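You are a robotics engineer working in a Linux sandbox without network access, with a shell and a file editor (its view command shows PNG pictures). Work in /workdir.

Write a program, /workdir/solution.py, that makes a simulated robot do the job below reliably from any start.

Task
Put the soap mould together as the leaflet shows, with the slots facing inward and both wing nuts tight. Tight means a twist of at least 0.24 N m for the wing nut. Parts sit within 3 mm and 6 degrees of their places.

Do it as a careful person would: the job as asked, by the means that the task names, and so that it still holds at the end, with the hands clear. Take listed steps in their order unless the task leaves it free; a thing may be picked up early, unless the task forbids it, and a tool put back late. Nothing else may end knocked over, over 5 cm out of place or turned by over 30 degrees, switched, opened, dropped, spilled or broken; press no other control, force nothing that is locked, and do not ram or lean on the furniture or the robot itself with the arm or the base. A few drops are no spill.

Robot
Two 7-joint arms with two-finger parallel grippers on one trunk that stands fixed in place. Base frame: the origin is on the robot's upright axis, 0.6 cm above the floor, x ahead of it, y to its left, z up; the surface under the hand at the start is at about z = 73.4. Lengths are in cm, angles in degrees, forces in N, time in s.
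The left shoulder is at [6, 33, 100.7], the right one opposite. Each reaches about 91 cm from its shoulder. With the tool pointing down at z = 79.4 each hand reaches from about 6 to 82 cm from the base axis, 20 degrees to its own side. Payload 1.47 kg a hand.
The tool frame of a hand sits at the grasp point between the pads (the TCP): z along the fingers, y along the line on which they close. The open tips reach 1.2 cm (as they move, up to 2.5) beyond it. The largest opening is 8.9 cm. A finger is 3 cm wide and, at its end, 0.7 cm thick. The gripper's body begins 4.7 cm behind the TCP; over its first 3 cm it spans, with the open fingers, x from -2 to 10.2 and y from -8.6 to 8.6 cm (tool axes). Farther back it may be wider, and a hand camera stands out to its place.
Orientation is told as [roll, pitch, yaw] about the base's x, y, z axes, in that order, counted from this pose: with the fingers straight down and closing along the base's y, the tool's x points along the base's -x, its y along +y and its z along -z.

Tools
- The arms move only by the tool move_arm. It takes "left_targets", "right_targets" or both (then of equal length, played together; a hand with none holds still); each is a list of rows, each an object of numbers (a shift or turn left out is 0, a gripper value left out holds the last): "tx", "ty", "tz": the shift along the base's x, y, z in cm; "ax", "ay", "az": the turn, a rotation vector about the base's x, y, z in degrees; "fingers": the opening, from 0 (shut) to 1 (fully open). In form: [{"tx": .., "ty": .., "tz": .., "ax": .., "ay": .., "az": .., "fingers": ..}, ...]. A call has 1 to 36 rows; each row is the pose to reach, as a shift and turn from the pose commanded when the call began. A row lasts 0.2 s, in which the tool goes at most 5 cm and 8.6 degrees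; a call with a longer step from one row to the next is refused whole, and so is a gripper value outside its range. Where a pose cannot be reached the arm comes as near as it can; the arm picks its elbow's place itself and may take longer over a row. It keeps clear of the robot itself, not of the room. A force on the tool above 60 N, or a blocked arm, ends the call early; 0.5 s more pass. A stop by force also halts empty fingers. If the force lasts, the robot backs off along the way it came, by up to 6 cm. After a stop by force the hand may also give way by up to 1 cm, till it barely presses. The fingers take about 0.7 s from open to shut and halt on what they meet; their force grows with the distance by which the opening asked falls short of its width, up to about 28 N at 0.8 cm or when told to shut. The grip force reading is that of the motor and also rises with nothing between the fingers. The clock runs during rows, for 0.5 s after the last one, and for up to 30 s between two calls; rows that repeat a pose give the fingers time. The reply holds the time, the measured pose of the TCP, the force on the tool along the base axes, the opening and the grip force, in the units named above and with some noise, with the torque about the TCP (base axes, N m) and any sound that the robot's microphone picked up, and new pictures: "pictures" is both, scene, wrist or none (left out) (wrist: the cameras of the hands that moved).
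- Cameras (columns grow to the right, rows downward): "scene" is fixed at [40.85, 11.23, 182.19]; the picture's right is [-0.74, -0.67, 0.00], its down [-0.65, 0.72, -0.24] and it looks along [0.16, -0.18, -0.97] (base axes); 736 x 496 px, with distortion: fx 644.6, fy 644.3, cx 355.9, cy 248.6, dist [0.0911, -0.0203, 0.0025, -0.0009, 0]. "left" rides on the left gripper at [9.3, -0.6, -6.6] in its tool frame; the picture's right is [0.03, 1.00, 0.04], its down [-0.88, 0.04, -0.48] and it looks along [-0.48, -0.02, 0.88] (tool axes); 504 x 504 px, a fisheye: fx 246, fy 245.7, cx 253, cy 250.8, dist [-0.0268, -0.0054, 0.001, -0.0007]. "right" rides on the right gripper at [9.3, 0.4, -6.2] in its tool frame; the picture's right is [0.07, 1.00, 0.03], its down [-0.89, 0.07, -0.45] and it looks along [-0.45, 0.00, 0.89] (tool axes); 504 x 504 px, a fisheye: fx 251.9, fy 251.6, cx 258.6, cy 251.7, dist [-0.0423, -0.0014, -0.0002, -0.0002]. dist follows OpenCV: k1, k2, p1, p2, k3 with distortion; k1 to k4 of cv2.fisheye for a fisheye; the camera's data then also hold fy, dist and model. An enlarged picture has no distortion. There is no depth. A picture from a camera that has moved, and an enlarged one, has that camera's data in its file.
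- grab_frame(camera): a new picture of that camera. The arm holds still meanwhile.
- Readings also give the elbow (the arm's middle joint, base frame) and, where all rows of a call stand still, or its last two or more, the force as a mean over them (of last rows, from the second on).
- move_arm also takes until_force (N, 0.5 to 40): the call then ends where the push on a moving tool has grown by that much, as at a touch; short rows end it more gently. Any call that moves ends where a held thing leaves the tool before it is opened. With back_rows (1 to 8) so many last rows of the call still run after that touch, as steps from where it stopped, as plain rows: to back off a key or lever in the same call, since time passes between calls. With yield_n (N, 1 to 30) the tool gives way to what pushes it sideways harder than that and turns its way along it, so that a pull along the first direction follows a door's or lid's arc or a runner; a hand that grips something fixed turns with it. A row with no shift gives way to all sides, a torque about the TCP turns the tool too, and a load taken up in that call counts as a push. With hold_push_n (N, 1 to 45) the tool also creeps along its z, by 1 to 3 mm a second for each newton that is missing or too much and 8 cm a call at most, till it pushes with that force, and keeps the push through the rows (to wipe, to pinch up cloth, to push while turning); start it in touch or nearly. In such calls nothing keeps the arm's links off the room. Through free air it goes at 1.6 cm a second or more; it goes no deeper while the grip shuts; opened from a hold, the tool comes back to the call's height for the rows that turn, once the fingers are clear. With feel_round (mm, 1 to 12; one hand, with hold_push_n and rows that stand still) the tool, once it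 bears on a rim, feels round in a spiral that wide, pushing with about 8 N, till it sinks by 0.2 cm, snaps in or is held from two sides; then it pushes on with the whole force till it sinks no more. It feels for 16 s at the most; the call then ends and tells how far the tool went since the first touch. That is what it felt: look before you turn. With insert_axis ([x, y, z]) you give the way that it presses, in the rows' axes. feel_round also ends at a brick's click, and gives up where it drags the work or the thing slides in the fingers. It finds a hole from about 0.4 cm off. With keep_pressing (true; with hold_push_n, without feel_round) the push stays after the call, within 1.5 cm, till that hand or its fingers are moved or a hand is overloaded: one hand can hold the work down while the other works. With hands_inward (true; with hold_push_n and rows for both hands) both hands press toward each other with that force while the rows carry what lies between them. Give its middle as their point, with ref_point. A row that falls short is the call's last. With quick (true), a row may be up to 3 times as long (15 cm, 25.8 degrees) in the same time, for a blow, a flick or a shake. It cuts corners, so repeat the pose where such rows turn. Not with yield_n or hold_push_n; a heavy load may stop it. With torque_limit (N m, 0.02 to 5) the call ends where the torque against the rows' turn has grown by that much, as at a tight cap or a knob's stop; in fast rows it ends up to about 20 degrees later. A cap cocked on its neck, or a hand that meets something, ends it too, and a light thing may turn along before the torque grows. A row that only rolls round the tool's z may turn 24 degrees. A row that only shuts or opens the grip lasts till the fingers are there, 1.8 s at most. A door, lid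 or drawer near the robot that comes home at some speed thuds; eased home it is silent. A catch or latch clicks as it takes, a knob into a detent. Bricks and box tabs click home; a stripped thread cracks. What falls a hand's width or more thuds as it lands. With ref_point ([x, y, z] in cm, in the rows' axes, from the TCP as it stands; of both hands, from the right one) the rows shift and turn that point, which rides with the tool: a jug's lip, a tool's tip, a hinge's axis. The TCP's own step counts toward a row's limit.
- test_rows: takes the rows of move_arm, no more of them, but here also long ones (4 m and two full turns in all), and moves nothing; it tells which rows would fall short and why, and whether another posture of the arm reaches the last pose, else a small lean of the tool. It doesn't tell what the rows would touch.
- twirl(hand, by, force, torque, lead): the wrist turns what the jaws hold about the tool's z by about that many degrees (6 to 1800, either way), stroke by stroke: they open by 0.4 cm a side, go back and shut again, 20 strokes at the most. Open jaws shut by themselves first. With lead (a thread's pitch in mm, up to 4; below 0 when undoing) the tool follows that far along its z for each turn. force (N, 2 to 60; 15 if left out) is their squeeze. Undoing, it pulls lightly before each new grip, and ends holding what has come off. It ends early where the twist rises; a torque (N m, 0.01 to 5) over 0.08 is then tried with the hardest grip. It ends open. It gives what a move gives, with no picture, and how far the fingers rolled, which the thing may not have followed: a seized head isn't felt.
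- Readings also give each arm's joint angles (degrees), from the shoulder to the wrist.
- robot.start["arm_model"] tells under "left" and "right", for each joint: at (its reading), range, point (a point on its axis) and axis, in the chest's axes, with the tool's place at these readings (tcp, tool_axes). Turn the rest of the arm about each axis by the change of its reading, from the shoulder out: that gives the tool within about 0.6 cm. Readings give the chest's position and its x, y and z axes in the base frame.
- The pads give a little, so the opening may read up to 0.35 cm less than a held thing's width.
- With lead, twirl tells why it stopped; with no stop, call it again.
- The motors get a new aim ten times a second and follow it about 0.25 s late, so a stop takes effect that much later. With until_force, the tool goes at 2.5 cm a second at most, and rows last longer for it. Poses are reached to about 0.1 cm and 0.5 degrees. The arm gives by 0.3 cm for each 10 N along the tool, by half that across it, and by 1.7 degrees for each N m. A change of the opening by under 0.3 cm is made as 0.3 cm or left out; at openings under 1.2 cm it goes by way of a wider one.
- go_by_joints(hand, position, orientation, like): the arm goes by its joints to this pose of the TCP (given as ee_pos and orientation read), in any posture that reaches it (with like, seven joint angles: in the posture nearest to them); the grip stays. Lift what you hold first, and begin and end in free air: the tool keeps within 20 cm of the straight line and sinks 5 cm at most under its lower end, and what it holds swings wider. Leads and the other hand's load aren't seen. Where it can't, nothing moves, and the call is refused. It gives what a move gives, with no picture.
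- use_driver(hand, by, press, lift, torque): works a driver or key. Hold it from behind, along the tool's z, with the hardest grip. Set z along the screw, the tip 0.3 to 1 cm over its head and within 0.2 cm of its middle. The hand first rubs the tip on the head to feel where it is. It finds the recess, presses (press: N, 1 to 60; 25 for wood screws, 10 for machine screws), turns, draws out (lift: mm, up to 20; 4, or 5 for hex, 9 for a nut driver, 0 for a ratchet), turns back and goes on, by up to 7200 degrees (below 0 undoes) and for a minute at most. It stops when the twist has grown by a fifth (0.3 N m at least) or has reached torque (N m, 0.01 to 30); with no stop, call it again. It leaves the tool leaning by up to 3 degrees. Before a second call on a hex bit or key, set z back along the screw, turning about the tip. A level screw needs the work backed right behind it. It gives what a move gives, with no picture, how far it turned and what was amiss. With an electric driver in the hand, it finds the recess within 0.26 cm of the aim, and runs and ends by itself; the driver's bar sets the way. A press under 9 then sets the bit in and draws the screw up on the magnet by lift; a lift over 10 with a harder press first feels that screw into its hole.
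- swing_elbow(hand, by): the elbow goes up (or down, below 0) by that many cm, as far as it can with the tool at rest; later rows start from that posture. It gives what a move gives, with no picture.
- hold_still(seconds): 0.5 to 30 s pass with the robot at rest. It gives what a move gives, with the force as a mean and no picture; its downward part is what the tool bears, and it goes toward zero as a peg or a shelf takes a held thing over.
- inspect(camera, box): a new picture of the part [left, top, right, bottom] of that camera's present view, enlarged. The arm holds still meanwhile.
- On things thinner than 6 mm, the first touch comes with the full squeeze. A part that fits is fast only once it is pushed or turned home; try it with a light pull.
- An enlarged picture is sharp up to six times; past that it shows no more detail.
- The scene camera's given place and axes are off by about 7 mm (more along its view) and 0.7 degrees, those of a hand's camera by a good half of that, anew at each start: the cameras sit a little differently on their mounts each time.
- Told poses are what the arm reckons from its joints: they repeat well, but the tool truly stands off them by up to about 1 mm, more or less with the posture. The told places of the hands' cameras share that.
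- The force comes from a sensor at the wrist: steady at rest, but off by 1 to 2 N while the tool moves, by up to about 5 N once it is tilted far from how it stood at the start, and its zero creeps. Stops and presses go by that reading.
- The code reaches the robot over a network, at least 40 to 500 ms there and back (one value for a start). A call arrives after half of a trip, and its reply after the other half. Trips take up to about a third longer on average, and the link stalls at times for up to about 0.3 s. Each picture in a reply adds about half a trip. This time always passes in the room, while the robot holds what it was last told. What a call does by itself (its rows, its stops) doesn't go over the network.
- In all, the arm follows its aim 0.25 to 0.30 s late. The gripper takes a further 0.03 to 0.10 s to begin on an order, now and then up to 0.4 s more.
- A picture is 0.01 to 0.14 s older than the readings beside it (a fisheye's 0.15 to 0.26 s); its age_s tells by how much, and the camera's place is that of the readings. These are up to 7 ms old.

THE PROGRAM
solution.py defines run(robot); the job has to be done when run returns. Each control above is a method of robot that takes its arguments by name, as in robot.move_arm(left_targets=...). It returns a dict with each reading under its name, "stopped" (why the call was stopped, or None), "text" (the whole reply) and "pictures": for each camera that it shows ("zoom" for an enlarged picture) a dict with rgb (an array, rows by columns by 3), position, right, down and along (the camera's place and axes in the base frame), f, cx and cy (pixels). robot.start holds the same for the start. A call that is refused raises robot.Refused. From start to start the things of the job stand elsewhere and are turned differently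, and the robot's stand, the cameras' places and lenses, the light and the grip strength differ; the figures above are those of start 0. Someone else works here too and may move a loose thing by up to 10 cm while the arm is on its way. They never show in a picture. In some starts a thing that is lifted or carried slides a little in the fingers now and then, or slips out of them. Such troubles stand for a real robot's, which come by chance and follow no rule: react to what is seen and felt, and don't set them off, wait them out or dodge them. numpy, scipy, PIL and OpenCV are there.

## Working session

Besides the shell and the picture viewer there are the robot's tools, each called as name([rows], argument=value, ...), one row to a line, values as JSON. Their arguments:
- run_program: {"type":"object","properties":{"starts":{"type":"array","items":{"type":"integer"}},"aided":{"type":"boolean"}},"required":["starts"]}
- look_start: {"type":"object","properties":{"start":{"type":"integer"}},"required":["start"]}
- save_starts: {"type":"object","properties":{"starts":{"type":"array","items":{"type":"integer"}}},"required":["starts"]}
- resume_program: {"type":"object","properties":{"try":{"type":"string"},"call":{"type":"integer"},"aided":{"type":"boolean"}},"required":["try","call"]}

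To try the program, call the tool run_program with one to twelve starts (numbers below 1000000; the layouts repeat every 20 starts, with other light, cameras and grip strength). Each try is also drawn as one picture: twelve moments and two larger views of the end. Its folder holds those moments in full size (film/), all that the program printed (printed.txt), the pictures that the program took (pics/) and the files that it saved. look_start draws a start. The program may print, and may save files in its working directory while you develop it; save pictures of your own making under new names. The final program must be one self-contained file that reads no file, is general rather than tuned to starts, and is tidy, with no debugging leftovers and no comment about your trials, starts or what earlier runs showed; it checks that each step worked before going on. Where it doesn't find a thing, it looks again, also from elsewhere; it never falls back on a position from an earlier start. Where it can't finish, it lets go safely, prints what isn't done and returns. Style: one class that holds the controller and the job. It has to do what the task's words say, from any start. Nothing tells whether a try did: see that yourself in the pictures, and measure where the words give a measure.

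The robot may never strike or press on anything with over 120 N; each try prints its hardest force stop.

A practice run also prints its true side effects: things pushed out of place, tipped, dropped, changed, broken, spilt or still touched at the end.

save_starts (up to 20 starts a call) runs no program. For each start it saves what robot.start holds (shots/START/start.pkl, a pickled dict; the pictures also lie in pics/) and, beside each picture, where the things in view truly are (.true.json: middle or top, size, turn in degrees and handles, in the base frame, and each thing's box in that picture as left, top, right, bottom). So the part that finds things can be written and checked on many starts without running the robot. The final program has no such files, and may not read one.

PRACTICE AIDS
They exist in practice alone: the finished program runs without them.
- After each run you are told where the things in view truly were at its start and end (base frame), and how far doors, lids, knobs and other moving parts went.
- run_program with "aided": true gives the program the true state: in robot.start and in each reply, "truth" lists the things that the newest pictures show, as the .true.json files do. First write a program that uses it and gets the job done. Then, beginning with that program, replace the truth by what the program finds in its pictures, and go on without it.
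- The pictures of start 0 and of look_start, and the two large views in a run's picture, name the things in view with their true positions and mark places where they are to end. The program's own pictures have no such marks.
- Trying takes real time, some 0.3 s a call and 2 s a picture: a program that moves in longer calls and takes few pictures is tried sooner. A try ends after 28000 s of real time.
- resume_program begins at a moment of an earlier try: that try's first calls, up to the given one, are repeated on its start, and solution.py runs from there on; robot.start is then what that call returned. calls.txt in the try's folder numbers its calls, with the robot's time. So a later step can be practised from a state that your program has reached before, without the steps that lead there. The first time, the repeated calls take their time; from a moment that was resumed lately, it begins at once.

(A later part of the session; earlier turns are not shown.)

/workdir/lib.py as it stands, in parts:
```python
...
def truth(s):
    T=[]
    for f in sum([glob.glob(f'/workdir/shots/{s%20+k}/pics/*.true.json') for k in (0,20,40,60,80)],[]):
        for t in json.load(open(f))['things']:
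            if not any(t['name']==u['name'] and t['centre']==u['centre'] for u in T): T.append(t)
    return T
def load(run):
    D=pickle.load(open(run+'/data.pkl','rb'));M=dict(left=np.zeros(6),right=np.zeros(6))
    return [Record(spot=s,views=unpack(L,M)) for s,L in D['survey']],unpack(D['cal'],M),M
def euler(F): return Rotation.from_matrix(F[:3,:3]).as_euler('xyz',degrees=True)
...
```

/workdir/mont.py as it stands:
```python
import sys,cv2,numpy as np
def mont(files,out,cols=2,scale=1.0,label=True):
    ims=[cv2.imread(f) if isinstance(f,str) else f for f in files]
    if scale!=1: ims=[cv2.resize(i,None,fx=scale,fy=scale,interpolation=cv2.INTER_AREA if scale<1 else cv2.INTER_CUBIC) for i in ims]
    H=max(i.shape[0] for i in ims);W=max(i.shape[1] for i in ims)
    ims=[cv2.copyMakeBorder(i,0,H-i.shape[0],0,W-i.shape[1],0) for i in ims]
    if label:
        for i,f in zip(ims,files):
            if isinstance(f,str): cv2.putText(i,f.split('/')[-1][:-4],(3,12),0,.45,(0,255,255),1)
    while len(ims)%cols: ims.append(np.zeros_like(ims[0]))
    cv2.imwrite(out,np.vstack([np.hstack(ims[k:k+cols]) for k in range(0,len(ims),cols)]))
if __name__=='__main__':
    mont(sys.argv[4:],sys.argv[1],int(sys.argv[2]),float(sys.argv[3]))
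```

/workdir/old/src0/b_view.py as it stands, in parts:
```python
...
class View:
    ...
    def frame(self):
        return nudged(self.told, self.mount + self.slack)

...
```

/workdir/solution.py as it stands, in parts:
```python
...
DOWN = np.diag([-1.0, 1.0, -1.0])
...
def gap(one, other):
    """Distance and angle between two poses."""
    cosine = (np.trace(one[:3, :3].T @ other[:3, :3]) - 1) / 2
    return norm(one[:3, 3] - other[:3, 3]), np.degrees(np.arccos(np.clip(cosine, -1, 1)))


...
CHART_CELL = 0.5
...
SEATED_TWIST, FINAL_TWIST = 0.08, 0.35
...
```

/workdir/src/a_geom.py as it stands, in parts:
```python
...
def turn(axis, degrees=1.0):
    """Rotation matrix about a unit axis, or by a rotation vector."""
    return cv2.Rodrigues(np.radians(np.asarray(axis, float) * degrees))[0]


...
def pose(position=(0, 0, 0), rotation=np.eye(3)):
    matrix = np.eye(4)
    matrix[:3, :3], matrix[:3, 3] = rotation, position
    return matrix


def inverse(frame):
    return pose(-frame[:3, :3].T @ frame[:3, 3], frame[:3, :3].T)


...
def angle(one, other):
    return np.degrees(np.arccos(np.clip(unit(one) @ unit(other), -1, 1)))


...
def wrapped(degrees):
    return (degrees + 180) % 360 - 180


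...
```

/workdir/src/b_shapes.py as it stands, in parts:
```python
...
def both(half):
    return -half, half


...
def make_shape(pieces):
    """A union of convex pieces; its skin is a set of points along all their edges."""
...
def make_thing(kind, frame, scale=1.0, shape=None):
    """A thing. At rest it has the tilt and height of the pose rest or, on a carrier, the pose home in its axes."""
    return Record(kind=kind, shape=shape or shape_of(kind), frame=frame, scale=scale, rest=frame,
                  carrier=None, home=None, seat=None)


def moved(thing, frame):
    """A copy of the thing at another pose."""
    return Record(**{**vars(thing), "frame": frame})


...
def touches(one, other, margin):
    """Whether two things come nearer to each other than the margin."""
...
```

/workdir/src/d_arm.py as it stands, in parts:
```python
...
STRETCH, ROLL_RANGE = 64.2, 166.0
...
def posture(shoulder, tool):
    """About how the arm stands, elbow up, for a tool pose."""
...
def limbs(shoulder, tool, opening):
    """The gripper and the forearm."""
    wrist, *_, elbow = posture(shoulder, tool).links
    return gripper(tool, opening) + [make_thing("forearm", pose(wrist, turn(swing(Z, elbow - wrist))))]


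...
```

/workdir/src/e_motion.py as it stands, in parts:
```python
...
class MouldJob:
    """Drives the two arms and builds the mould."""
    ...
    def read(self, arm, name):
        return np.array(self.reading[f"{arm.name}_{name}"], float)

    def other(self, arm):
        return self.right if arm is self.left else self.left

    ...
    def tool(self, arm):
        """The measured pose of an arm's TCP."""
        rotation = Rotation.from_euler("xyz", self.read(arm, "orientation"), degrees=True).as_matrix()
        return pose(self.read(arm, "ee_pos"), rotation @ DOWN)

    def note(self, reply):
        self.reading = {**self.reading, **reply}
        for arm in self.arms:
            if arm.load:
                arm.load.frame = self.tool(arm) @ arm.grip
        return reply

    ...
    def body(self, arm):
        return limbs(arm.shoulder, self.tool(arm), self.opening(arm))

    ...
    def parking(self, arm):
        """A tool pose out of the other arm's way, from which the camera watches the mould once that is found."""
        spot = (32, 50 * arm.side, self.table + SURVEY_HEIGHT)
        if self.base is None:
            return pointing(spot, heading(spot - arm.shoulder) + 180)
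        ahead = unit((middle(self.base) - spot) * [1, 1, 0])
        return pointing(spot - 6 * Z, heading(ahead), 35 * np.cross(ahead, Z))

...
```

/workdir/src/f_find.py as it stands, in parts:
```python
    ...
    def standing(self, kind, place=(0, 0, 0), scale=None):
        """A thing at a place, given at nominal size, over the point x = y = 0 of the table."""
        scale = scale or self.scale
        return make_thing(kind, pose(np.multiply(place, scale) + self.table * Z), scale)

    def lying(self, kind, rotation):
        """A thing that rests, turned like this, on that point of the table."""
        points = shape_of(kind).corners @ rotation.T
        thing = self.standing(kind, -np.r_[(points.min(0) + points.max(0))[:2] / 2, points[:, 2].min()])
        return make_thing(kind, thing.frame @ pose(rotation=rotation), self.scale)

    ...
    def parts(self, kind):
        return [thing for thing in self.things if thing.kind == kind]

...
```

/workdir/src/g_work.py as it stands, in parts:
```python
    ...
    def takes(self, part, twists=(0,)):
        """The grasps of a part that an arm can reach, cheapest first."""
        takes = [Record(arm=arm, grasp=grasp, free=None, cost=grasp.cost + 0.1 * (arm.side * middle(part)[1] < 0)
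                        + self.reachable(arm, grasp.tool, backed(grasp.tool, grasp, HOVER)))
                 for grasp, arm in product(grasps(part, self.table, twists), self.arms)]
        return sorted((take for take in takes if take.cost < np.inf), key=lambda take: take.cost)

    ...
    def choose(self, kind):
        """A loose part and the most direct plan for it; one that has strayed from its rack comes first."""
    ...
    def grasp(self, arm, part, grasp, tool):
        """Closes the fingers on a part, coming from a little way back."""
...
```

```bash
cd /workdir && sed -n 271,520p src/g_work.py; cat src/z_run.py
```

```text
            views = self.see_mould(arm, part, points, under)
            if not views:
                self.find_again(self.base)
                continue
            self.see_load(arm, views)
            foot = part.shape.box[::2]
            off = inward(moved(part, self.seated_tool(arm, goal) @ arm.grip), outward(part, foot)) - foot
            if np.abs(off[:, :2]).max() < 0.3:
                return
        raise Mishap("it does not line up with its seat")

    def height_over(self, arm, tool):
        return (self.tool(arm)[:3, 3] - tool[:3, 3]) @ self.base.frame[:3, 2]

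    def lower(self, arm, tool, entry, short, force=5):
        """Lowers the hand to so far short of a pose, or till something bears it; slowly at the entry and the end."""
        heights = [self.height_over(arm, tool)]
        while heights[-1] > short:
            gently = abs(heights[-1] - entry - 0.1) < 0.55 or heights[-1] < short + 0.7
            heights.append(max(short, heights[-1] - (0.1 if gently else 0.35)))
        tools = [shifted(tool, height * self.base.frame[:3, 2]) for height in heights + [short]]
        self.play(arm, line(arm.aim, tools[0]) + tools[1:], until_force=force)
        return self.height_over(arm, tool)

    def insert(self, arm, goal):
        """Carries the part in the hand to its seat and lowers it in."""
        part = arm.load
        entry = ENTRY[part.kind] * self.scale
        for attempt in range(4):
            self.line_up(arm, goal)
            tool = self.seated_tool(arm, goal)
            short = min(self.shortfall(arm, tool, arm.width, goal, self.obstacles(part)), goal.leeway) or -0.2
            enough = max(short, 0) + DEEP_ENOUGH[part.kind]
            height = self.lower(arm, tool, entry, short)
            if abs(height - entry) < 0.3 and attempt:
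                self.play(arm, [arm.aim] * 3, hold_push_n=5, feel_round=4)
                arm.aim, height = self.tool(arm), self.height_over(arm, tool)
                tool = shifted(arm.aim, -height * Z)
            if enough < height < entry - 0.25:
                height = self.lower(arm, tool, entry, short, 10)
            if height < enough:
                return
            self.slide(arm, shifted(tool, goal.hover * Z), 1.0)
        raise Mishap("it does not go into its seat")

    def note_seated(self, part, goal):
        """Counts a part as fitted; a nut stays as high and as turned as it is, till it is run down."""
        frame = self.seat_of(part.kind, goal.seat) @ pose(rotation=turn(Z, goal.spin))
        if part.kind == "wing nut":
            offset = inverse(frame) @ part.frame
            frame = frame @ pose(offset[2, 3] * Z, footprint(offset)[:3, :3])
        part.carrier, part.seat, part.home = self.base, goal.seat, inverse(self.base.frame) @ frame
        self.level(self.family(self.base))

    def sits_right(self, arm, part):
        """Looks whether a part that was let go is where it belongs."""
        views = self.see_mould(arm, part, self.near(part, carry(self.tool(arm), 6 * Z), 9))
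        if not views:
            return False
        with self.missing([part]):
            seen = self.sighting(views, [part], SEATED, 0.2)
        return seen.score > SURE and norm(middle(seen.things[0]) - middle(part)) < 0.3

    def fit_part(self, arm, goal):
        """Puts the part in the hand on a seat, and presses it home if it sticks on the way."""
        part = arm.load
        self.insert(arm, goal)
        tool = self.seated_tool(arm, goal)
        if part.kind == "wing nut":
            self.roll(arm, min(179, 150 - self.wrist(arm)), hold_push_n=3, torque_limit=0.15)
            arm.aim, arm.trust = self.tool(arm), 1
        self.let_go(arm, 0.8, HOVER * Z)
        self.note_seated(part, goal)
        if self.sits_right(arm, part):
            return
        if part.kind in PLATES:
            above = arm.aim
            self.set_fingers(arm, 0)
            self.slide(arm, tool, 0.2, until_force=8)
            self.slide(arm, above)
        if not self.sits_right(arm, part):
            part.carrier = part.seat = None
            raise Mishap("it does not sit right")

    def fell_into_place(self, part):
        """Counts a part as fitted if it has been found on a free seat."""
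        nearest, straightest = (0.9, 16) if part.kind == "wing nut" else (0.3, 4)
        for goal in self.seat_goals(part.kind):
            distance, degrees = gap(goal.frame, part.frame)
            if distance < nearest and degrees < straightest:
                self.note_seated(part, goal)
                return True
        return False

    def place(self, kind):
        """Gets one more part of this kind onto a seat."""
        for _ in range(12):
            part, plan = self.choose(kind)
            arm = plan.takes[-1].arm
            try:
                if not self.pick(part, plan.takes[0]):
                    continue
                expect(plan.goal, "it has to be laid down somewhere handier")
                if len(plan.takes) > 1:
                    self.hand_over(part, plan)
                if plan.goal.seat is not None:
                    return self.fit_part(arm, plan.goal)
                self.put_down(arm, plan.goal)
            except Mishap as mishap:
                print(f"{kind}: {mishap}")
                for arm in self.arms:
                    self.set_aside(arm)
                self.find_again(part)
                if self.fell_into_place(part):
                    return None
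        raise RuntimeError(f"a {kind} could not be fitted")

    # ------------------------------------------------------------ the nuts

    def wrist(self, arm):
        return self.read(arm, "joint angles")[6]

    def twist(self, arm):
        """The torque with which the work resists a clockwise roll."""
        return -self.read(arm, "torque") @ self.tool(arm)[:3, 2]

    def fork_point(self, nut):
        return carry(nut.frame, (FORK_HEIGHT * self.scale + tip_of(FORK_OPENING)) * Z)

    def reach_wings(self, arm, nut):
        """Comes down on a nut, by sight, with the fingers either side of its wings."""
        def astride():
            tools = [pointing(self.fork_point(nut), heading(nut.frame[:3, 0]) + half) for half in (0, 180)]
            return min(tools, key=lambda tool: abs(posture(arm.shoulder, tool).roll) + gap(tool, arm.aim)[1] / 4)

        for _ in range(3):
            if self.travel(arm, shifted(astride(), HOVER * Z), CLEAR_OF_WINGS):
                views = self.look(arm, None, self.square(middle(nut), 4) + (nut.frame[2, 3] - self.table) * Z)
                if not self.recognise(views, self.family(self.base), 11):
                    self.find_again(self.base)
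                    continue
                self.score(views, [nut], SPINNING, 0.3)
                nut.frame[2, 3] = self.table + nut.home[2, 3]
                tool = astride()
                if gap(shifted(tool, HOVER * Z), arm.aim)[0] < 1.5:
                    self.slide(arm, shifted(tool, 1.5 * Z), opening=2.4)
                    if self.slide(arm, tool, 0.2, until_force=5):
                        return
        raise RuntimeError("a hand cannot get at a nut's wings")

    def fork(self, arm, nut, back):
        """Opens the fingers, rolls back and sets them loosely either side of the nut's wings."""
        self.set_fingers(arm, CLEAR_OF_WINGS)
        self.roll(arm, -back)
        tool = pose(self.fork_point(nut), arm.aim[:3, :3])
        if gap(tool, arm.aim)[0] > 0.12:
            self.slide(arm, tool)
        if self.set_fingers(arm, FORK_OPENING) > FORK_OPENING + 0.6:
            raise RuntimeError("the fingers missed a nut's wings")

    def hold_mould(self, arm, nut):
        """Keeps the mould from turning by gripping a nut's wings, with the camera away from the other hand."""
        if angle(arm.aim[:3, 0], (middle(self.base) - middle(nut)) * [1, 1, 0]) < 45 and abs(self.wrist(arm)) > 15:
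            self.fork(arm, nut, HALF_TURN * np.sign(self.wrist(arm)))
        self.set_fingers(arm, 0)

    def run_down(self, arm, nut):
        """Spins a nut, half a turn at a time, till it bears on the yoke."""
        lowest = self.table + SEATS["wing nut"][nut.seat][2, 3] * self.scale
        self.set_fingers(arm, FORK_OPENING)
        for _ in range(26):
            if self.wrist(arm) > 60:
                self.fork(arm, nut, HALF_TURN)
            start = self.wrist(arm)
            self.roll(arm, min(HALF_TURN, 100 - start), torque_limit=SEATED_TWIST)
            nut.frame[2, 3] = max(lowest, nut.frame[2, 3] - PITCH * (self.wrist(arm) - start) / 360)
            if "torque" in (self.reading["stopped"] or ""):
                return
        raise RuntimeError("a nut does not run down its thread")

    def nudge(self, arm, degrees):
        """Rolls the tool slowly and rests, so that the twist can be read."""
        step = pose(rotation=turn(Z, degrees / 2))
        self.play(arm, [arm.aim @ step] + [arm.aim @ step @ step] * 4)

    def tighten(self, arm, nut):
        """Grips the wings and turns in small steps; tells whether the full twist was reached."""
        self.fork(arm, nut, HALF_TURN if self.wrist(arm) > 40 else 10)
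        self.settle(arm)
        zero, twist, start = self.twist(arm), 0, self.wrist(arm)
        self.set_fingers(arm, 0)
        while twist < FINAL_TWIST and self.wrist(arm) < start + 110:
            self.nudge(arm, np.clip((FINAL_TWIST - twist) / 0.01, 3, 12))
            twist = self.twist(arm) - zero
        for _ in range(8):
            if self.twist(arm) - zero > 0.08:
                self.nudge(arm, -1.5)
        return twist >= FINAL_TWIST

    def fasten(self):
        """Tightens each nut with the hand on its side, while the other hand holds the mould."""
        pairs = list(zip(self.arms, sorted(self.parts("wing nut"), key=lambda nut: -middle(nut)[1])))
        for arm in self.arms:
            self.park(arm)
        for arm, nut in pairs:
            self.reach_wings(arm, nut)
        for working, holding in (pairs, pairs[::-1]):
            self.hold_mould(*holding)
            for _ in range(6):
                self.run_down(*working)
                if self.tighten(*working):
                    self.tight += 1
                    break

    # ------------------------------------------------------------ the whole job

    def stand_down(self):
        """Puts down what the hands hold and takes them away from the work."""
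        for arm in self.arms:
            if not arm.load and not arm.parked:
                self.set_fingers(arm, max(2, self.opening(arm)))
                self.slide(arm, drawn_in(arm.shoulder, shifted(arm.aim, HOVER * Z)), 1.0)
        for arm in self.arms:
            self.set_aside(arm)
            self.park(arm)

    def run(self):
        try:
            self.take_stock()
            for kind in SEATS:
                while self.seat_goals(kind):
                    self.place(kind)
            self.fasten()
        except (RuntimeError, self.robot.Refused) as trouble:
            print(f"Stopped: {trouble}")
        with suppress(self.robot.Refused):
            self.stand_down()
        left = {f"{kind} to fit": len(SEATS[kind]) - sum(part.seat is not None for part in self.parts(kind)) for kind in SEATS}
        left = [f"{count} x {what}" for what, count in {**left, "wing nut to tighten": 2 - self.tight}.items() if count]
        print("Not done: " + ", ".join(left) if left else "The mould is put together and both wing nuts are tight.")


def run(robot):
    MouldJob(robot).run()
```

```bash
cd /workdir && cat dev.py mock.py mk.sh lib.py lg.sh tr.sh ed.py t1.py
```

```text
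# ======== development hooks
import pickle,time,traceback,functools
np.set_printoptions(precision=2,suppress=True,linewidth=200)
LOG=open('log.txt','w');DUMP=dict(views=[],events=[]);LEVEL=[0]
def log(*a): print('  '*LEVEL[0],*a,file=LOG,flush=True)
def eul(F): return Rotation.from_matrix(F[:3,:3]).as_euler('xyz',degrees=True)
def brief(x):
    if isinstance(x,np.ndarray): return f"<{x[:3,3]}{eul(x).round(1)}>" if x.shape==(4,4) else (str(x) if x.size<8 else '..')
    if isinstance(x,(float,np.floating)): return f"{x:.3g}"
    if isinstance(x,Record):
        d=x.__dict__
        if 'shoulder' in d: return x.name
        if 'kind' in d: return x.kind+brief(x.frame)
        if 'tones' in d: return f"v{x.n}"
        if 'grasp' in d and 'goal' in d: return f"plan({x.arm.name} pt{x.grasp.point} at{brief(x.grasp.tool@pose(rotation=DOWN))} to{brief(x.tool@pose(rotation=DOWN))} seat {x.goal.seat} cost {x.cost:.2f})"
        return '_'
    if isinstance(x,(list,tuple)): return '['+' '.join(map(brief,x[:4]))+(' ..' if len(x)>4 else '')+']'
    return str(x)
_mv=make_view
def make_view(picture,stance):
    v=_mv(picture,stance); v.n=len(DUMP['views'])
    DUMP['views'].append(dict(lens=v.lens.__dict__,told=camera_pose(picture),sid=len(DUMP['views']) if not hasattr(stance,'sid') else stance.sid,blinds=[(b.kind,b.frame) for b in stance.blinds],png=cv2.imencode('.jpg',np.asarray(picture['rgb'])[...,::-1],[cv2.IMWRITE_JPEG_QUALITY,97,cv2.IMWRITE_JPEG_SAMPLING_FACTOR,cv2.IMWRITE_JPEG_SAMPLING_FACTOR_444])[1],hand='left' if stance.mount is JOB.left.mount else 'right'))
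    stance.sid=DUMP['views'][-1]['sid']; return v
def snap(): return [(t.kind,t.frame.copy(),t.scale,t.seat) for t in JOB.things]
def save_state(job):
    d={k:v for k,v in job.__dict__.items() if k not in('robot','survey')}
    d['reading']={k:v for k,v in d['reading'].items() if k not in('pictures','truth')}
    pickle.dump(d,open(f'state_{CALLS[0]}.pkl','wb'))
def trace(name,after=None,args=True):
    f=getattr(MouldJob,name,None)
    if f is None: return
    def g(self,*a,**k):
        if args: log(f"{name}({', '.join(map(brief,a))}) t={self.reading['t']:.0f} call={CALLS[0]} cpu={time.process_time():.0f}")
        n=len(DUMP['views']);before=snap();LEVEL[0]+=1
        try: r=f(self,*a,**k)
        except Mishap as e:
            log('MISHAP',e); raise
        finally:
            LEVEL[0]-=1
            DUMP['events'].append(dict(name=name,views=(n,len(DUMP['views'])),before=before,after=snap(),mounts={x.name:x.mount.copy() for x in self.arms},table=self.table))
        if r is not None or after or not args: log(f"{name} -> {brief(r)}",after(self,r,*a) if after else '')
        if LEVEL[0]==0: save_state(self)
        return r
    setattr(MouldJob,name,g)
CALLS=[0];LASTFIT=[0]
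_fit=fit
def fit(views,groups,*a,**k):
    r=_fit(views,groups,*a,**k);LASTFIT[0]=(f'{r:.2f}',groups[0].step);return r
_note=MouldJob.note
def note(self,reply):
    CALLS[0]+=1
    extra=[l for l in reply.get('text','').split('\n') if l and not l.startswith(('t:','left_','right_','chest','picture','Picture')) and '.png' not in l and 'joints allow' not in l and l!='taken' and 'of its own' not in l and not l.endswith('can: row 1')]
    if reply.get('stopped') or extra: log('!',CALLS[0],reply.get('stopped'),' | '.join(extra)[:300])
    return _note(self,reply)
MouldJob.note=note
_score=MouldJob.score
def score(self,views,things,spread,doubt,*a,**k):
    F=things[0].frame;r=_score(self,views,things,spread,doubt,*a,**k)
    if doubt!=0.3: d=inverse(F)@things[0].frame;log('score',brief(views),things[0].kind,len(things),f'{r:.2f} moved',d[:3,3],rotvec(d[:3,:3]))
    return r
MouldJob.score=score
_play=MouldJob.play
def play(self,arm,tools,*a,**k):
    r=_play(self,arm,tools,*a,**k)
    if not r: log('play short',brief(tools[-1]@pose(rotation=DOWN)),'at',brief(self.tool(arm)@pose(rotation=DOWN)),self.read(arm,'force'),self.read(arm,'joint angles'))
    return r
MouldJob.play=play
_look=MouldJob.look
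def look(self,arm,*p):
    r=_look(self,arm,*p)
    T=[t for t in self.reading.get('truth') or [] if 'centre' in t] if isinstance(self.reading.get('truth'),list) else []
    DUMP['views'][-1]['truth']=self.reading.get('truth');DUMP['views'][-1]['tool']=self.tool(arm)
    if arm.load and T:
        t=min(T,key=lambda t:norm(t['centre']-middle(arm.load)));log('TRUE',t['name'],(t['centre']-middle(arm.load))@self.tool(arm)[:3,:3],t.get('size'),'open',self.opening(arm))
    return r
MouldJob.look=look
trace('calibrate',lambda j,r:f"table {j.table:.2f} scale {j.scale:.4f} {j.left.mount} {j.right.mount} {brief(j.base)}")
trace('take_stock',lambda j,r:'\n'.join(brief(t) for t in j.obstacles()))
for n in ('place','pick','insert','put_down','line_up','confirm','run_down','tighten','recognise','recover','check_seat','find_again'): trace(n)
trace('sight_fingers',lambda j,r,arm:f'{arm.mount} base z {j.base.frame[2,3]:.2f} step {LASTFIT[0]}');trace('plan',args=False);trace('set_fingers',args=False)
trace('lower',lambda j,r,arm,tool,entry,short,*a:f"entry {entry:.2f} short {short:.2f} F {j.read(arm,'force')} off {carry(inverse(tool),j.tool(arm)[:3,3])[:2]} {rotvec(tool[:3,:3].T@j.tool(arm)[:3,:3])}",False)
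def run(robot):
    global JOB
    if 'RESUME' in globals():
        JOB=MouldJob.__new__(MouldJob); JOB.__dict__.update(pickle.load(open(f'/workdir/runs/{RESUME[0]}/state_{RESUME[1]}.pkl','rb')))
        JOB.robot=robot; JOB.survey=[]; JOB.reading={**JOB.reading,**robot.start}; CALLS[0]=RESUME[1]; MouldJob.take_stock=lambda j:None
    else: JOB=MouldJob(robot)
    try:
        if 'EXPERIMENT' in globals(): EXPERIMENT(JOB)
        else: JOB.run()
    except Exception:
        log(traceback.format_exc()); print(traceback.format_exc()[-120:])
    finally:
        DUMP['blue']={a.name:a.blue for a in JOB.arms};DUMP['final']=snap(); pickle.dump(DUMP,open('dump.pkl','wb'))
# offline stand-in: perfect arm, no vision; checks planning and control flow
exec(open('/workdir/lib.py').read())
def log(*a): pass
class Mock:
    class Refused(Exception): pass
    def __init__(s,n):
        s.start=pickle.load(open(f'/workdir/shots/{n}/start.pkl','rb')); s.r={k:v for k,v in s.start.items() if k!='pictures'}; s.t=0;s.calls=0;s.tw=0;s.spun=0
    def put(s,h,F):
        s.r[h+'_ee_pos']=F[:3,3].tolist(); s.r[h+'_orientation']=euler(F@pose(rotation=DOWN)).tolist()
        a=getattr(s.job,h); s.r[h+'_joint angles']=[0,0,0,0,0,0,-posture(a.shoulder,F).roll]
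    def out(s,stop=None): s.calls+=1; return {**s.r,'stopped':stop,'t':s.t,'text':''}
    def move_arm(s,left_targets=None,right_targets=None,**o):
        h='left' if left_targets else 'right'; rows=left_targets or right_targets; a=getattr(s.job,h); F0=s.job.tool(a);prev=F0;assert len(rows)<=36
        j0=s.r[h+'_joint angles'][6];stop=None
        for r in rows:
            g=lambda *k:np.array([r.get(x,0) for x in k])
            F=pose(F0[:3,3]+g('tx','ty','tz'),turn(g('ax','ay','az'))@F0[:3,:3]);d,an=gap(prev,F)
            assert d<=5 and (an<=8.6 or (an<=24 and d<1e-3)),(d,an);prev=F;s.t+=0.2
            st=posture(a.shoulder,F); assert st.stretch<STRETCH+0.8 and abs(st.roll)<175 or s.calls<5,(st.stretch,st.roll)
            if 'fingers' in r: s.r[h+'_opening']=max(r['fingers']*8.87,s.width if r['fingers']==0 else 0)
        s.put(h,F); dj=s.r[h+'_joint angles'][6]-j0
        if o.get('torque_limit')==SEATED_TWIST:
            s.spun+=dj
            if s.spun>1700: stop='torque';s.spun=0;s.tw=0
        if o.get('torque_limit')==0.5: s.tw+=dj*.006
        s.r[h+'_torque']=[0,0,s.tw]
        return s.out(stop)
    def hold_still(s,seconds): return s.out()
    def swing_elbow(s,**k): return s.out()
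KIND={'mould base':'base','slotted board':'board','end board':'end board','wooden yoke':'yoke','white divider':'divider','wing nut':'wing nut','divider rack':'plate rack','board rack':'board rack'}
def make_job(n,seed=None):
    m=Mock(n);j=m.job=MouldJob(m);T=truth(n);tb=[t for t in T if t['name']=='mould base'][0]
    j.table,j.scale=tb['foot_top_z'][0],tb['size'][0]/33;rng=np.random.default_rng(seed)
    at=lambda t:pose((*t['centre'][:2],0),turn(Z,t['yaw']))
    def add(F,ts):
        ts=[moved(t,F@t.frame) for t in ts]
        for r in ts[1:]:
            if r.kind=='board' and rng.random()<.5: r.frame=r.frame@pose(rotation=turn(Z,180))
            r.carrier,r.home=ts[0],inverse(ts[0].frame)@r.frame
        j.things+=ts
    leaf=None
    for t in T:
        k=KIND.get(t['name'])
        if k=='board rack': add(at(t),[j.standing(k)]+[j.standing('board',(0,y,.8)) for y in both(2.8)]);rack=t
        elif k=='plate rack': add(at(t),[j.standing(k)]+[j.standing('end board',(x,0,.6)) for x in both(8)]+[j.standing('divider',(x,0,.6)) for x in(-4,0,4)])
        elif k in('base','yoke'): add(at(t),[j.standing(k)])
        elif k=='wing nut': add(at(t)@pose(rotation=turn(Z,0 if seed is None else 180*rng.integers(2))),[j.lying(k,turn(X,90))])
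        elif t['name']=='leaflet': leaf=t
    if not leaf and j.parts('board rack'): leaf=dict(centre=np.add(rack['centre'],(22,-3,0)) if n not in(13,14,15,19) else (101,rack['centre'][1],0),yaw=-90,size=[43,20,27])
    if leaf:
        yaw=wrapped(leaf['yaw']+90); yaw=wrapped(yaw+180) if abs(yaw)>90 else yaw
        wedge=[(x,y,z) for x,z in((-.3,0),(.42*29.5,29.5),(22,0)) for y in both(leaf['size'][0]/2+1)]
        j.screens=[make_thing('leaflet',pose((*leaf['centre'][:2],j.table),turn(Z,yaw))@pose((-leaf['size'][1]/2,0,0)),shape=make_shape([wedge]))]
    j.base=j.parts('base')[0]
    xs,ys=np.arange(10,108,CHART_CELL),np.arange(-70,70,CHART_CELL)
    j.chart=Record(xs=xs,ys=ys,bare=((xs>26)[:,None]&(xs<80)[:,None]&(abs(ys)<55)[None]).astype(np.uint8))
    j.table_edge=biggest_patch(j.chart,((xs>24)[:,None]&(abs(ys)<58)[None]).astype(np.uint8)).astype(np.float32)
    for a in j.arms: m.put(a.name,j.parking(a)); j.note(m.out()); a.aim=j.tool(a); a.parked=True
    m.calls=5
    j.look=lambda *a:[];j.confirm=lambda *a:True;j.see_load=lambda *a:True;j.see_mould=lambda *a:True;j.check_seat=lambda *a:True;j.take_stock=lambda:None;j.review=lambda:None
    def fa(t): raise RuntimeError('mishap')
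    j.find_again=fa
    j.plans=[];pick=j.pick
    def p(part,plan): m.width=plan.grasp.width; j.plans.append((part.kind,plan)); return pick(part,plan)
    j.pick=p
    return j
def lean(F): return angle(F[:3,2],-Z)
def story(j): return ' '.join(f"{k[0]}{p.arm.name[0].upper()}{'' if p.goal.seat is not None else '>'}{lean(p.grasp.tool):.0f}"+(f"/{lean(p.tool):.0f}" if p.goal.seat is None else '') for k,p in j.plans)
if __name__=='__main__':
  for n in map(int,sys.argv[1:]):
    j=make_job(n);t0=time.time();err=''
    try: j.run()
    except Exception as e:
        import traceback;err=repr(e)+' '+' '.join(f.name for f in traceback.extract_tb(e.__traceback__)[2:])
    print(n,len(j.things),len(j.screens),story(j),f'cpu {time.time()-t0:.0f} calls {j.robot.calls}',err,flush=True)
#!/bin/bash
# mk.sh script args...: splits the args over two processes
s=$1; shift; a=(); b=(); i=0
for x in "$@"; do if ((i++%2)); then b+=($x); else a+=($x); fi; done
export OMP_NUM_THREADS=1 OPENBLAS_NUM_THREADS=1
python3 $s "${a[@]}" > v/m1.txt 2>&1 & python3 $s "${b[@]}" > v/m2.txt 2>&1; wait; cat v/m1.txt v/m2.txt
import pickle,sys,time,json,glob,os
for f in ('a_geom','b_shapes','c_view','d_arm'): exec(compile(open(f'/workdir/src/{f}.py').read(),f'/workdir/src/{f}.py','exec'))
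from mont import mont
np.set_printoptions(precision=3,suppress=True,linewidth=170)
def unpack(L,mounts):
    st={};out=[]
    for d in L:
        if d['sid'] not in st: st[d['sid']]=make_stance(d['told'],Record(mount=mounts[d['hand']],blue=BLUE[d['hand']]),[make_thing(k,f) for k,f in d['blinds']])
        bgr=cv2.imdecode(d['png'],1); v=Record(lens=Record(**d['lens']),stance=st[d['sid']],bgr=bgr,hand=d['hand'])
        v.tones=np.log(cv2.GaussianBlur(bgr[...,::-1].astype(np.float32),(0,0),0.7)+25); out.append(v)
    return out
def overlay(view,things,z=1,sp=5,scenery=None):
    im=cv2.resize(view.bgr.copy(),None,fx=z,fy=z,interpolation=cv2.INTER_CUBIC)
    for b in things:
        p,_=outline(view,b,scenery or things,sp)
        for u in project(view.lens,eye_of(view.stance),outward(b,p)):
            x,y=np.round((u+.5)*z-.5).astype(int); im[y,x]=(0,255,0)
    return im
exec(compile(''.join(open(f).read() for f in sorted(glob.glob('/workdir/src/[e-y]_*.py'))),'cls','exec'))
def truth(s):
    T=[]
    for f in sum([glob.glob(f'/workdir/shots/{s%20+k}/pics/*.true.json') for k in (0,20,40,60,80)],[]):
        for t in json.load(open(f))['things']:
            if not any(t['name']==u['name'] and t['centre']==u['centre'] for u in T): T.append(t)
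    return T
def load(run):
    D=pickle.load(open(run+'/data.pkl','rb'));M=dict(left=np.zeros(6),right=np.zeros(6))
    return [Record(spot=s,views=unpack(L,M)) for s,L in D['survey']],unpack(D['cal'],M),M
def euler(F): return Rotation.from_matrix(F[:3,:3]).as_euler('xyz',degrees=True)
def things_of(snap):
    out=[]
    for k,F,s,seat in snap:
        t=make_thing(k,F,s);t.seat=seat;out.append(t)
    return out
def dump(run):
    run=run if '/' in str(run) else sorted(glob.glob(f'/workdir/runs/{run}*'))[-1]
    D=pickle.load(open(run+'/dump.pkl','rb'))
    if 'blue' in D: BLUE.update(D['blue']);return D
    for k,h in enumerate(('left','right')):
        M=[from_above(v,np.arange(32,72),np.arange(-50,50),73.4) for v in views_of(D,range(8*k,8*k+8,2))]
        BLUE[h]=np.percentile(np.vstack([blueness(t[s]) for t,s in M]),65,axis=0)
    return D
BLUE=dict(left=np.zeros(2),right=np.zeros(2))
def event_of(D,n):
    return min((e for e in D['events'] if e['views'][0]<=n<e['views'][1]),key=lambda e:e['views'][1]-e['views'][0])
def views_of(D,ns,mounts=None):
    mounts=mounts or {k:v.copy() for k,v in D['events'][-1]['mounts'].items()}
    return unpack([D['views'][n] for n in ns],mounts)

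def survey_job(run):
    """A job as it stood after calibrate, from a run's dump."""
    D=dump(run);e=next(e for e in D['events'] if e['name']=='calibrate')
    j=MouldJob.__new__(MouldJob);j.things=things_of(e['after']);j.base=j.things[0];j.table=e['table'];j.scale=j.base.scale
    V=views_of(D,range(e['views'][0]),{k:v.copy() for k,v in e['mounts'].items()})
    spots=[(x,y*s) for s in (1,-1) for x,y in SURVEY_SPOTS]
    j.survey=[Record(spot=s,views=V[2*k:2*k+2]) for k,s in enumerate(spots)]
    j.chart_table();return j,D
#!/bin/bash
# lg.sh run [from] [to]: condensed log
f=$(ls -d /workdir/runs/$1* | head -1)/log.txt
sed -E 's/(pick|insert|put_down|run_down|tighten)\(.*\) t=/\1 t=/; s/ +/ /g; s/\[ /[/g; s/ \]/]/g; s/; the commanded pose.*//; s/the force on the tool changed by as much as was asked/FORCE/; s/([ [-])0\./\1./g; s/ cpu=[0-9]*//' $f | grep -vE '^ ?(confirm\(|line_up\(|recognise\(|check_seat\(|confirm -> True|recognise -> True)' | grep -n '' | sed -n "${2:-1},${3:-\$}p" | cut -c1-${4:-170}
#!/bin/bash
for r in "$@"; do echo -n "== $r"; grep -A3 TRUE /workdir/runs/$r/log.txt | sed -E 's/ +/ /g; s/\[ /[/g; s/ \]/]/g; s/([ [-])0\./\1./g' | awk '/TRUE/{sub(/ \[[0-9., ]*\] open.*/,"");printf ";%s",$0} /score/{for(i=1;i<=NF;i++) if($i=="moved") printf " %s",$(i-1)}' | sed 's/ TRUE //g; s/slotted //g; s/white //g; s/wooden //g'; echo; done
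def edit(p,*pairs):
    p='/workdir/src/'+p+'.py' if '.' not in p else p
    s=open(p).read()
    for a,b in pairs:
        assert s.count(a)==1,(p,a,s.count(a))
        s=s.replace(a,b)
    open(p,'w').write(s)
def cut(p,a,b,new):
    p='/workdir/src/'+p+'.py' if '.' not in p else p
    s=open(p).read();i=s.index(a);j=s.index(b,i) if b else len(s)
    open(p,'w').write(s[:i]+new+s[j:])
exec(open('/workdir/lib.py').read())
np.set_printoptions(precision=1)
_fa=MouldJob.find_all;_s=MouldJob.sightings
def sightings(self,*a,**k):
    r=_s(self,*a,**k);ALL.extend(r);return r
MouldJob.sightings=sightings
def find_all(self,ways,count,z):
    ALL.clear();n=len(self.things);t0=time.time();r=_fa(self,ways,count,z)
    got=[e for e in ALL if any(e.things[0] is t for t in self.things)]
    oth=[e for e in ALL if all(norm(middle(e.things[0])-middle(g.things[0]))>1 for g in got) and self.has_room(e.things)]
    print(ways[0][0][0].kind[:5],' '.join(f"{e.score:.2f}/{min(norm(np.array(t['centre'])[:2]-middle(e.things[0])[:2]) for t in T if 'centre' in t):.1f}/{euler(e.things[0].frame)[0]:.0f}" for e in got),f'x{max([e.score for e in oth]+[0]):.2f} {time.time()-t0:.0f}s',end=' | ')
MouldJob.find_all=find_all
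ALL=[]
for run in sys.argv[1:]:
    j,D=survey_job(run);T=truth(int(run.split('start')[1]))
    for n in('unfold','look_over_table','find_base','feel_base','calibrate'): setattr(j,n,lambda *a:None)
    j.arms=[];j.take_stock();print(run)
```

```bash
cd /workdir && cat > mock.py <<'EOF'
# offline stand-in: perfect arm, no vision; checks planning and control flow
exec(open('/workdir/lib.py').read())
import traceback
def log(*a): pass
class Mock:
    class Refused(Exception): pass
    def __init__(s,n):
        s.start=pickle.load(open(f'/workdir/shots/{n}/start.pkl','rb')); s.r={k:v for k,v in s.start.items() if k!='pictures'}; s.t=0;s.calls=0;s.tw=0;s.spun=0;s.width=0.3;s.closest=99
    def put(s,h,F):
        s.r[h+'_ee_pos']=F[:3,3].tolist(); s.r[h+'_orientation']=euler(F@pose(rotation=DOWN)).tolist()
        a=getattr(s.job,h); s.r[h+'_joint angles']=[0,0,0,0,0,0,-posture(a.shoulder,F).roll]
    def out(s,stop=None): s.calls+=1; return {**s.r,'stopped':stop,'t':s.t,'text':''}
    def move_arm(s,left_targets=None,right_targets=None,**o):
        h='left' if left_targets else 'right'; rows=left_targets or right_targets; a=getattr(s.job,h); F0=s.job.tool(a);prev=F0;assert len(rows)<=36
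        j0=s.r[h+'_joint angles'][6];stop=None
        for r in rows:
            g=lambda *k:np.array([r.get(x,0) for x in k])
            F=pose(F0[:3,3]+g('tx','ty','tz'),turn(g('ax','ay','az'))@F0[:3,:3]);d,an=gap(prev,F)
            assert d<=5 and (an<=8.6 or (an<=24 and d<1e-3)),(d,an);prev=F;s.t+=0.2
            st=posture(a.shoulder,F); assert st.stretch<STRETCH+0.8 and abs(st.roll)<175 or s.calls<5,(st.stretch,st.roll)
            if 'fingers' in r: s.r[h+'_opening']=max(r['fingers']*8.87,s.width if r['fingers']==0 else 0)
            b=s.job.other(a)
            if not b.parked and not(a.load or b.load):
                for m in (0,1,2,3,4):
                    if m<s.closest and any(touches(p,q,m) for p,q in product(limbs(a.shoulder,F,s.r[h+'_opening']),s.job.body(b))): s.closest=m
        s.put(h,F); dj=s.r[h+'_joint angles'][6]-j0
        if o.get('torque_limit')==SEATED_TWIST:
            s.spun+=dj
            if s.spun>400: stop='torque';s.spun=0;s.tw=0
        elif len(rows)==5 and s.r[h+'_opening']<.5 and abs(dj)<13: s.tw+=dj*.006
        s.r[h+'_torque']=[0,0,s.tw]
        return s.out(stop)
    def hold_still(s,seconds): return s.out()
    def swing_elbow(s,**k): return s.out()
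KIND={'mould base':'base','slotted board':'board','end board':'end board','wooden yoke':'yoke','white divider':'divider','wing nut':'wing nut','divider rack':'plate rack','board rack':'board rack'}
def make_job(n,seed=None):
    m=Mock(n);j=m.job=MouldJob(m);T=truth(n);tb=[t for t in T if t['name']=='mould base'][0]
    j.table,j.scale=tb['foot_top_z'][0],tb['size'][0]/33;rng=np.random.default_rng(seed)
    at=lambda t:pose((*t['centre'][:2],0),turn(Z,t['yaw']))
    def add(F,ts):
        ts=[moved(t,F@t.frame) for t in ts]
        for r in ts[1:]:
            if r.kind=='board' and rng.random()<.5: r.frame=r.frame@pose(rotation=turn(Z,180))
            r.carrier,r.home=ts[0],inverse(ts[0].frame)@r.frame
        j.things+=ts
    leaf=None
    for t in T:
        k=KIND.get(t['name'])
        if k=='board rack': add(at(t),[j.standing(k)]+[j.standing('board',(0,y,.8)) for y in both(2.8)]);rack=t
        elif k=='plate rack': add(at(t),[j.standing(k)]+[j.standing('end board',(x,0,.6)) for x in both(8)]+[j.standing('divider',(x,0,.6)) for x in(-4,0,4)])
        elif k in('base','yoke'): add(at(t),[j.standing(k)])
        elif k=='wing nut': add(at(t)@pose(rotation=turn(Z,0 if seed is None else 180*rng.integers(2))),[j.lying(k,turn(X,90))])
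        elif t['name']=='leaflet': leaf=t
    if not leaf and j.parts('board rack'): leaf=dict(centre=np.add(rack['centre'],(22,-3,0)) if n not in(13,14,15,19) else (101,rack['centre'][1],0),yaw=-90,size=[43,20,27])
    if leaf:
        yaw=wrapped(leaf['yaw']+90); yaw=wrapped(yaw+180) if abs(yaw)>90 else yaw
        wedge=[(x,y,z) for x,z in((-.3,0),(.42*29.5,29.5),(22,0)) for y in both(leaf['size'][0]/2+1)]
        j.screens=[make_thing('leaflet',pose((*leaf['centre'][:2],j.table),turn(Z,yaw))@pose((-leaf['size'][1]/2,0,0)),shape=make_shape([wedge]))]
    j.base=j.parts('base')[0];j.base.rest=pose(j.table*Z)
    xs,ys=np.arange(10,108,CHART_CELL),np.arange(-70,70,CHART_CELL)
    bare=((xs>26)[:,None]&(xs<80)[:,None]&(abs(ys)<55)[None]).astype(np.uint8)
    j.chart=Record(xs=xs,ys=ys,room=cv2.distanceTransform(bare,cv2.DIST_L2,3)*CHART_CELL,edge=np.float32([(24,-58),(24,58),(108,58),(108,-58)]))
    for a in j.arms: m.put(a.name,j.parking(a)); j.note(m.out()); a.aim=j.tool(a); a.parked=True
    m.calls=5
    j.look=lambda *a:[];j.confirm=lambda *a:True;j.see_load=lambda *a:True;j.see_mould=lambda *a:True;j.sits_right=lambda *a:True;j.take_stock=lambda:None;j.review=lambda:None
    j.recognise=lambda *a:True;j.score=lambda *a:.6
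    def fa(t): raise RuntimeError('mishap')
    j.find_again=fa
    j.plans=[];choose=j.choose;grasp=j.grasp
    def c(kind):
        part,plan=choose(kind);j.plans.append((kind,plan));return part,plan
    def g(arm,part,gr,tool):
        m.width=gr.width;grasp(arm,part,gr,tool);m.width=.3
    j.choose=c;j.grasp=g
    return j
def lean(F): return angle(F[:3,2],-Z)
def tell(k,p):
    s=k[0]+'~'.join(f"{t.arm.name[0].upper()}{chr(39)*t.grasp.way}{lean(t.grasp.tool):.0f}" for t in p.takes)
    return s+('!' if p.goal is None else f">{lean(p.goal.frame@inverse(p.takes[0].grasp.grip)):.0f}" if p.goal.seat is None else '')
def story(j): return ' '.join(tell(*x) for x in j.plans)
def attempt(f):
    try: f();return ''
    except Exception as e: return repr(e)+' '+' '.join(f.name for f in traceback.extract_tb(e.__traceback__)[2:])
if __name__=='__main__':
  for n in map(int,sys.argv[1:]):
    j=make_job(n);t0=time.time();err=attempt(j.run)
    print(n,len(j.things),len(j.screens),story(j),f'cpu {time.time()-t0:.0f} calls {j.robot.calls} near {j.robot.closest}',err,flush=True)
EOF
OMP_NUM_THREADS=1 python3 mock.py 0
```

```text
The mould is put together and both wing nuts are tight.
0 14 1 bR10 bR10 eL0 eL0 dL0 dL0 dL0 yR0 yR0 wR40>40 wR0 wR10>60 wR0 cpu 4 calls 233 near 99 
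```

```bash
cd /workdir && ./mk.sh mock.py 1 2 3 4 5 6 7 8 9 10 11 12 13 14 15 16 17 18 19 | grep -v "^The mould"
```

```text
1 14 1 bR0 bR10 eL0 eL10 dL0 dL0 dL10 yR0 yR0 wR40>40 wR0 wR40>40 wR0 cpu 5 calls 234 near 99 
Stopped: no end board can be taken
Not done: 2 x end board to fit, 3 x divider to fit, 2 x yoke to fit, 2 x wing nut to fit, 2 x wing nut to tighten
3 8 1 bR10 bR10 cpu 0 calls 32 near 99 
Stopped: no board can be taken
Not done: 2 x board to fit, 2 x end board to fit, 3 x divider to fit, 2 x yoke to fit, 2 x wing nut to fit, 2 x wing nut to tighten
5 11 0  cpu 0 calls 5 near 99 
7 14 1 bL0 bL0 eL0 eL0 dL0 dL0 dL0 yR0 yR0 wR40>40 wR0 wR40>40 wR0 cpu 5 calls 234 near 99 
9 14 1 bR0 bL0 eL0 eL0 dL0 dL0 dL0 yL0 yR0 wR40>40 wR0 wR40>40 wR0 cpu 5 calls 236 near 99 
11 14 1 bR0 bR0 eL0 eL0 dL0 dL0 dL0 yR10 yR0 wR40>40 wR0 wR40>40 wR0 cpu 5 calls 234 near 99 
13 14 1 bL0 bL0 eL0 eL0 dL0 dL0 dL0 yR0 yL40>40 yL10 wR40>40 wR0 wR40>40 wL0 cpu 5 calls 252 near 99 
15 14 1 bR10 bR20 eL0 eL10 dL0 dL0 dL0 yR0 yR50 wR40>40 wR0 wR40>40 wL0 cpu 6 calls 240 near 99 
wing nut: it has to be laid down somewhere handier
Stopped: mishap
Not done: 1 x wing nut to fit, 2 x wing nut to tighten
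17 14 1 bR0 bR0 eL10 eL0 dL10 dL10 dL10 yR10 yR10 wR40>40 wR0 wR''0! cpu 3 calls 148 near 99 
19 14 1 bL10 bL30 eL0 eL0 dL0 dL0 dL0 yR0 yR10 wR40>40 wR0 wR50>30 wL0 cpu 5 calls 238 near 99 
2 14 1 bL0 bL0 eL0 eL0 dL0 dL0 dL0 yR0 yR10>10 yL0 wL40>40 wL0 wR40>40 wL0 cpu 6 calls 265 near 99 
4 14 1 bR0 bR0 eL0 eL0 dL0 dL0 dL0 yL0 yR0 wR40>40 wR0 wR40>40 wR0 cpu 4 calls 234 near 99 
6 14 1 bR0 bR10 eL0 eL0 dL0 dL0 dL0 yR0 yR0 wR40>40 wR0 wR60>20 wR0 cpu 5 calls 234 near 99 
8 14 1 bR10 bR10 eL0 eL0 dL0 dL0 dL0 yR10 yR0 wR40>40 wR0 wR50>30 wR0 cpu 5 calls 235 near 99 
wing nut: it has to be laid down somewhere handier
Stopped: mishap
Not done: 1 x wing nut to fit, 2 x wing nut to tighten
10 14 1 bL0 bL0 eL0 eL0 dL0 dL0 dL0 yR10 yR20 wR40>40 wR0 wR10! cpu 3 calls 144 near 99 
12 14 1 bR0 bR0 eL0 eL0 dL0 dL0 dL0 yR0 yR0 wR40>40 wR0 wR40>40 wR0 cpu 5 calls 236 near 99 
14 14 1 bL10 bL20 eL0 eL0 dL0 dL0 dL0 yR0 yR20 wR40>40 wR0 wR50>30 wL0 cpu 5 calls 236 near 4 
wing nut: it has to be laid down somewhere handier
Stopped: mishap
Not done: 1 x wing nut to fit, 2 x wing nut to tighten
16 14 1 bR0 bR0 eL0 eL0 dL0 dL0 dL0 yR10 yR0 wR40>40 wR0 wR10! cpu 4 calls 148 near 99 
wing nut: it has to be laid down somewhere handier
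Stopped: mishap
Not done: 1 x wing nut to fit, 2 x wing nut to tighten
18 14 1 bL0 bL10 eL0 eL0 dL0 dL0 dL0 yR0 yR10 wR40>40 wR0 wR''10! cpu 3 calls 145 near 99 
```

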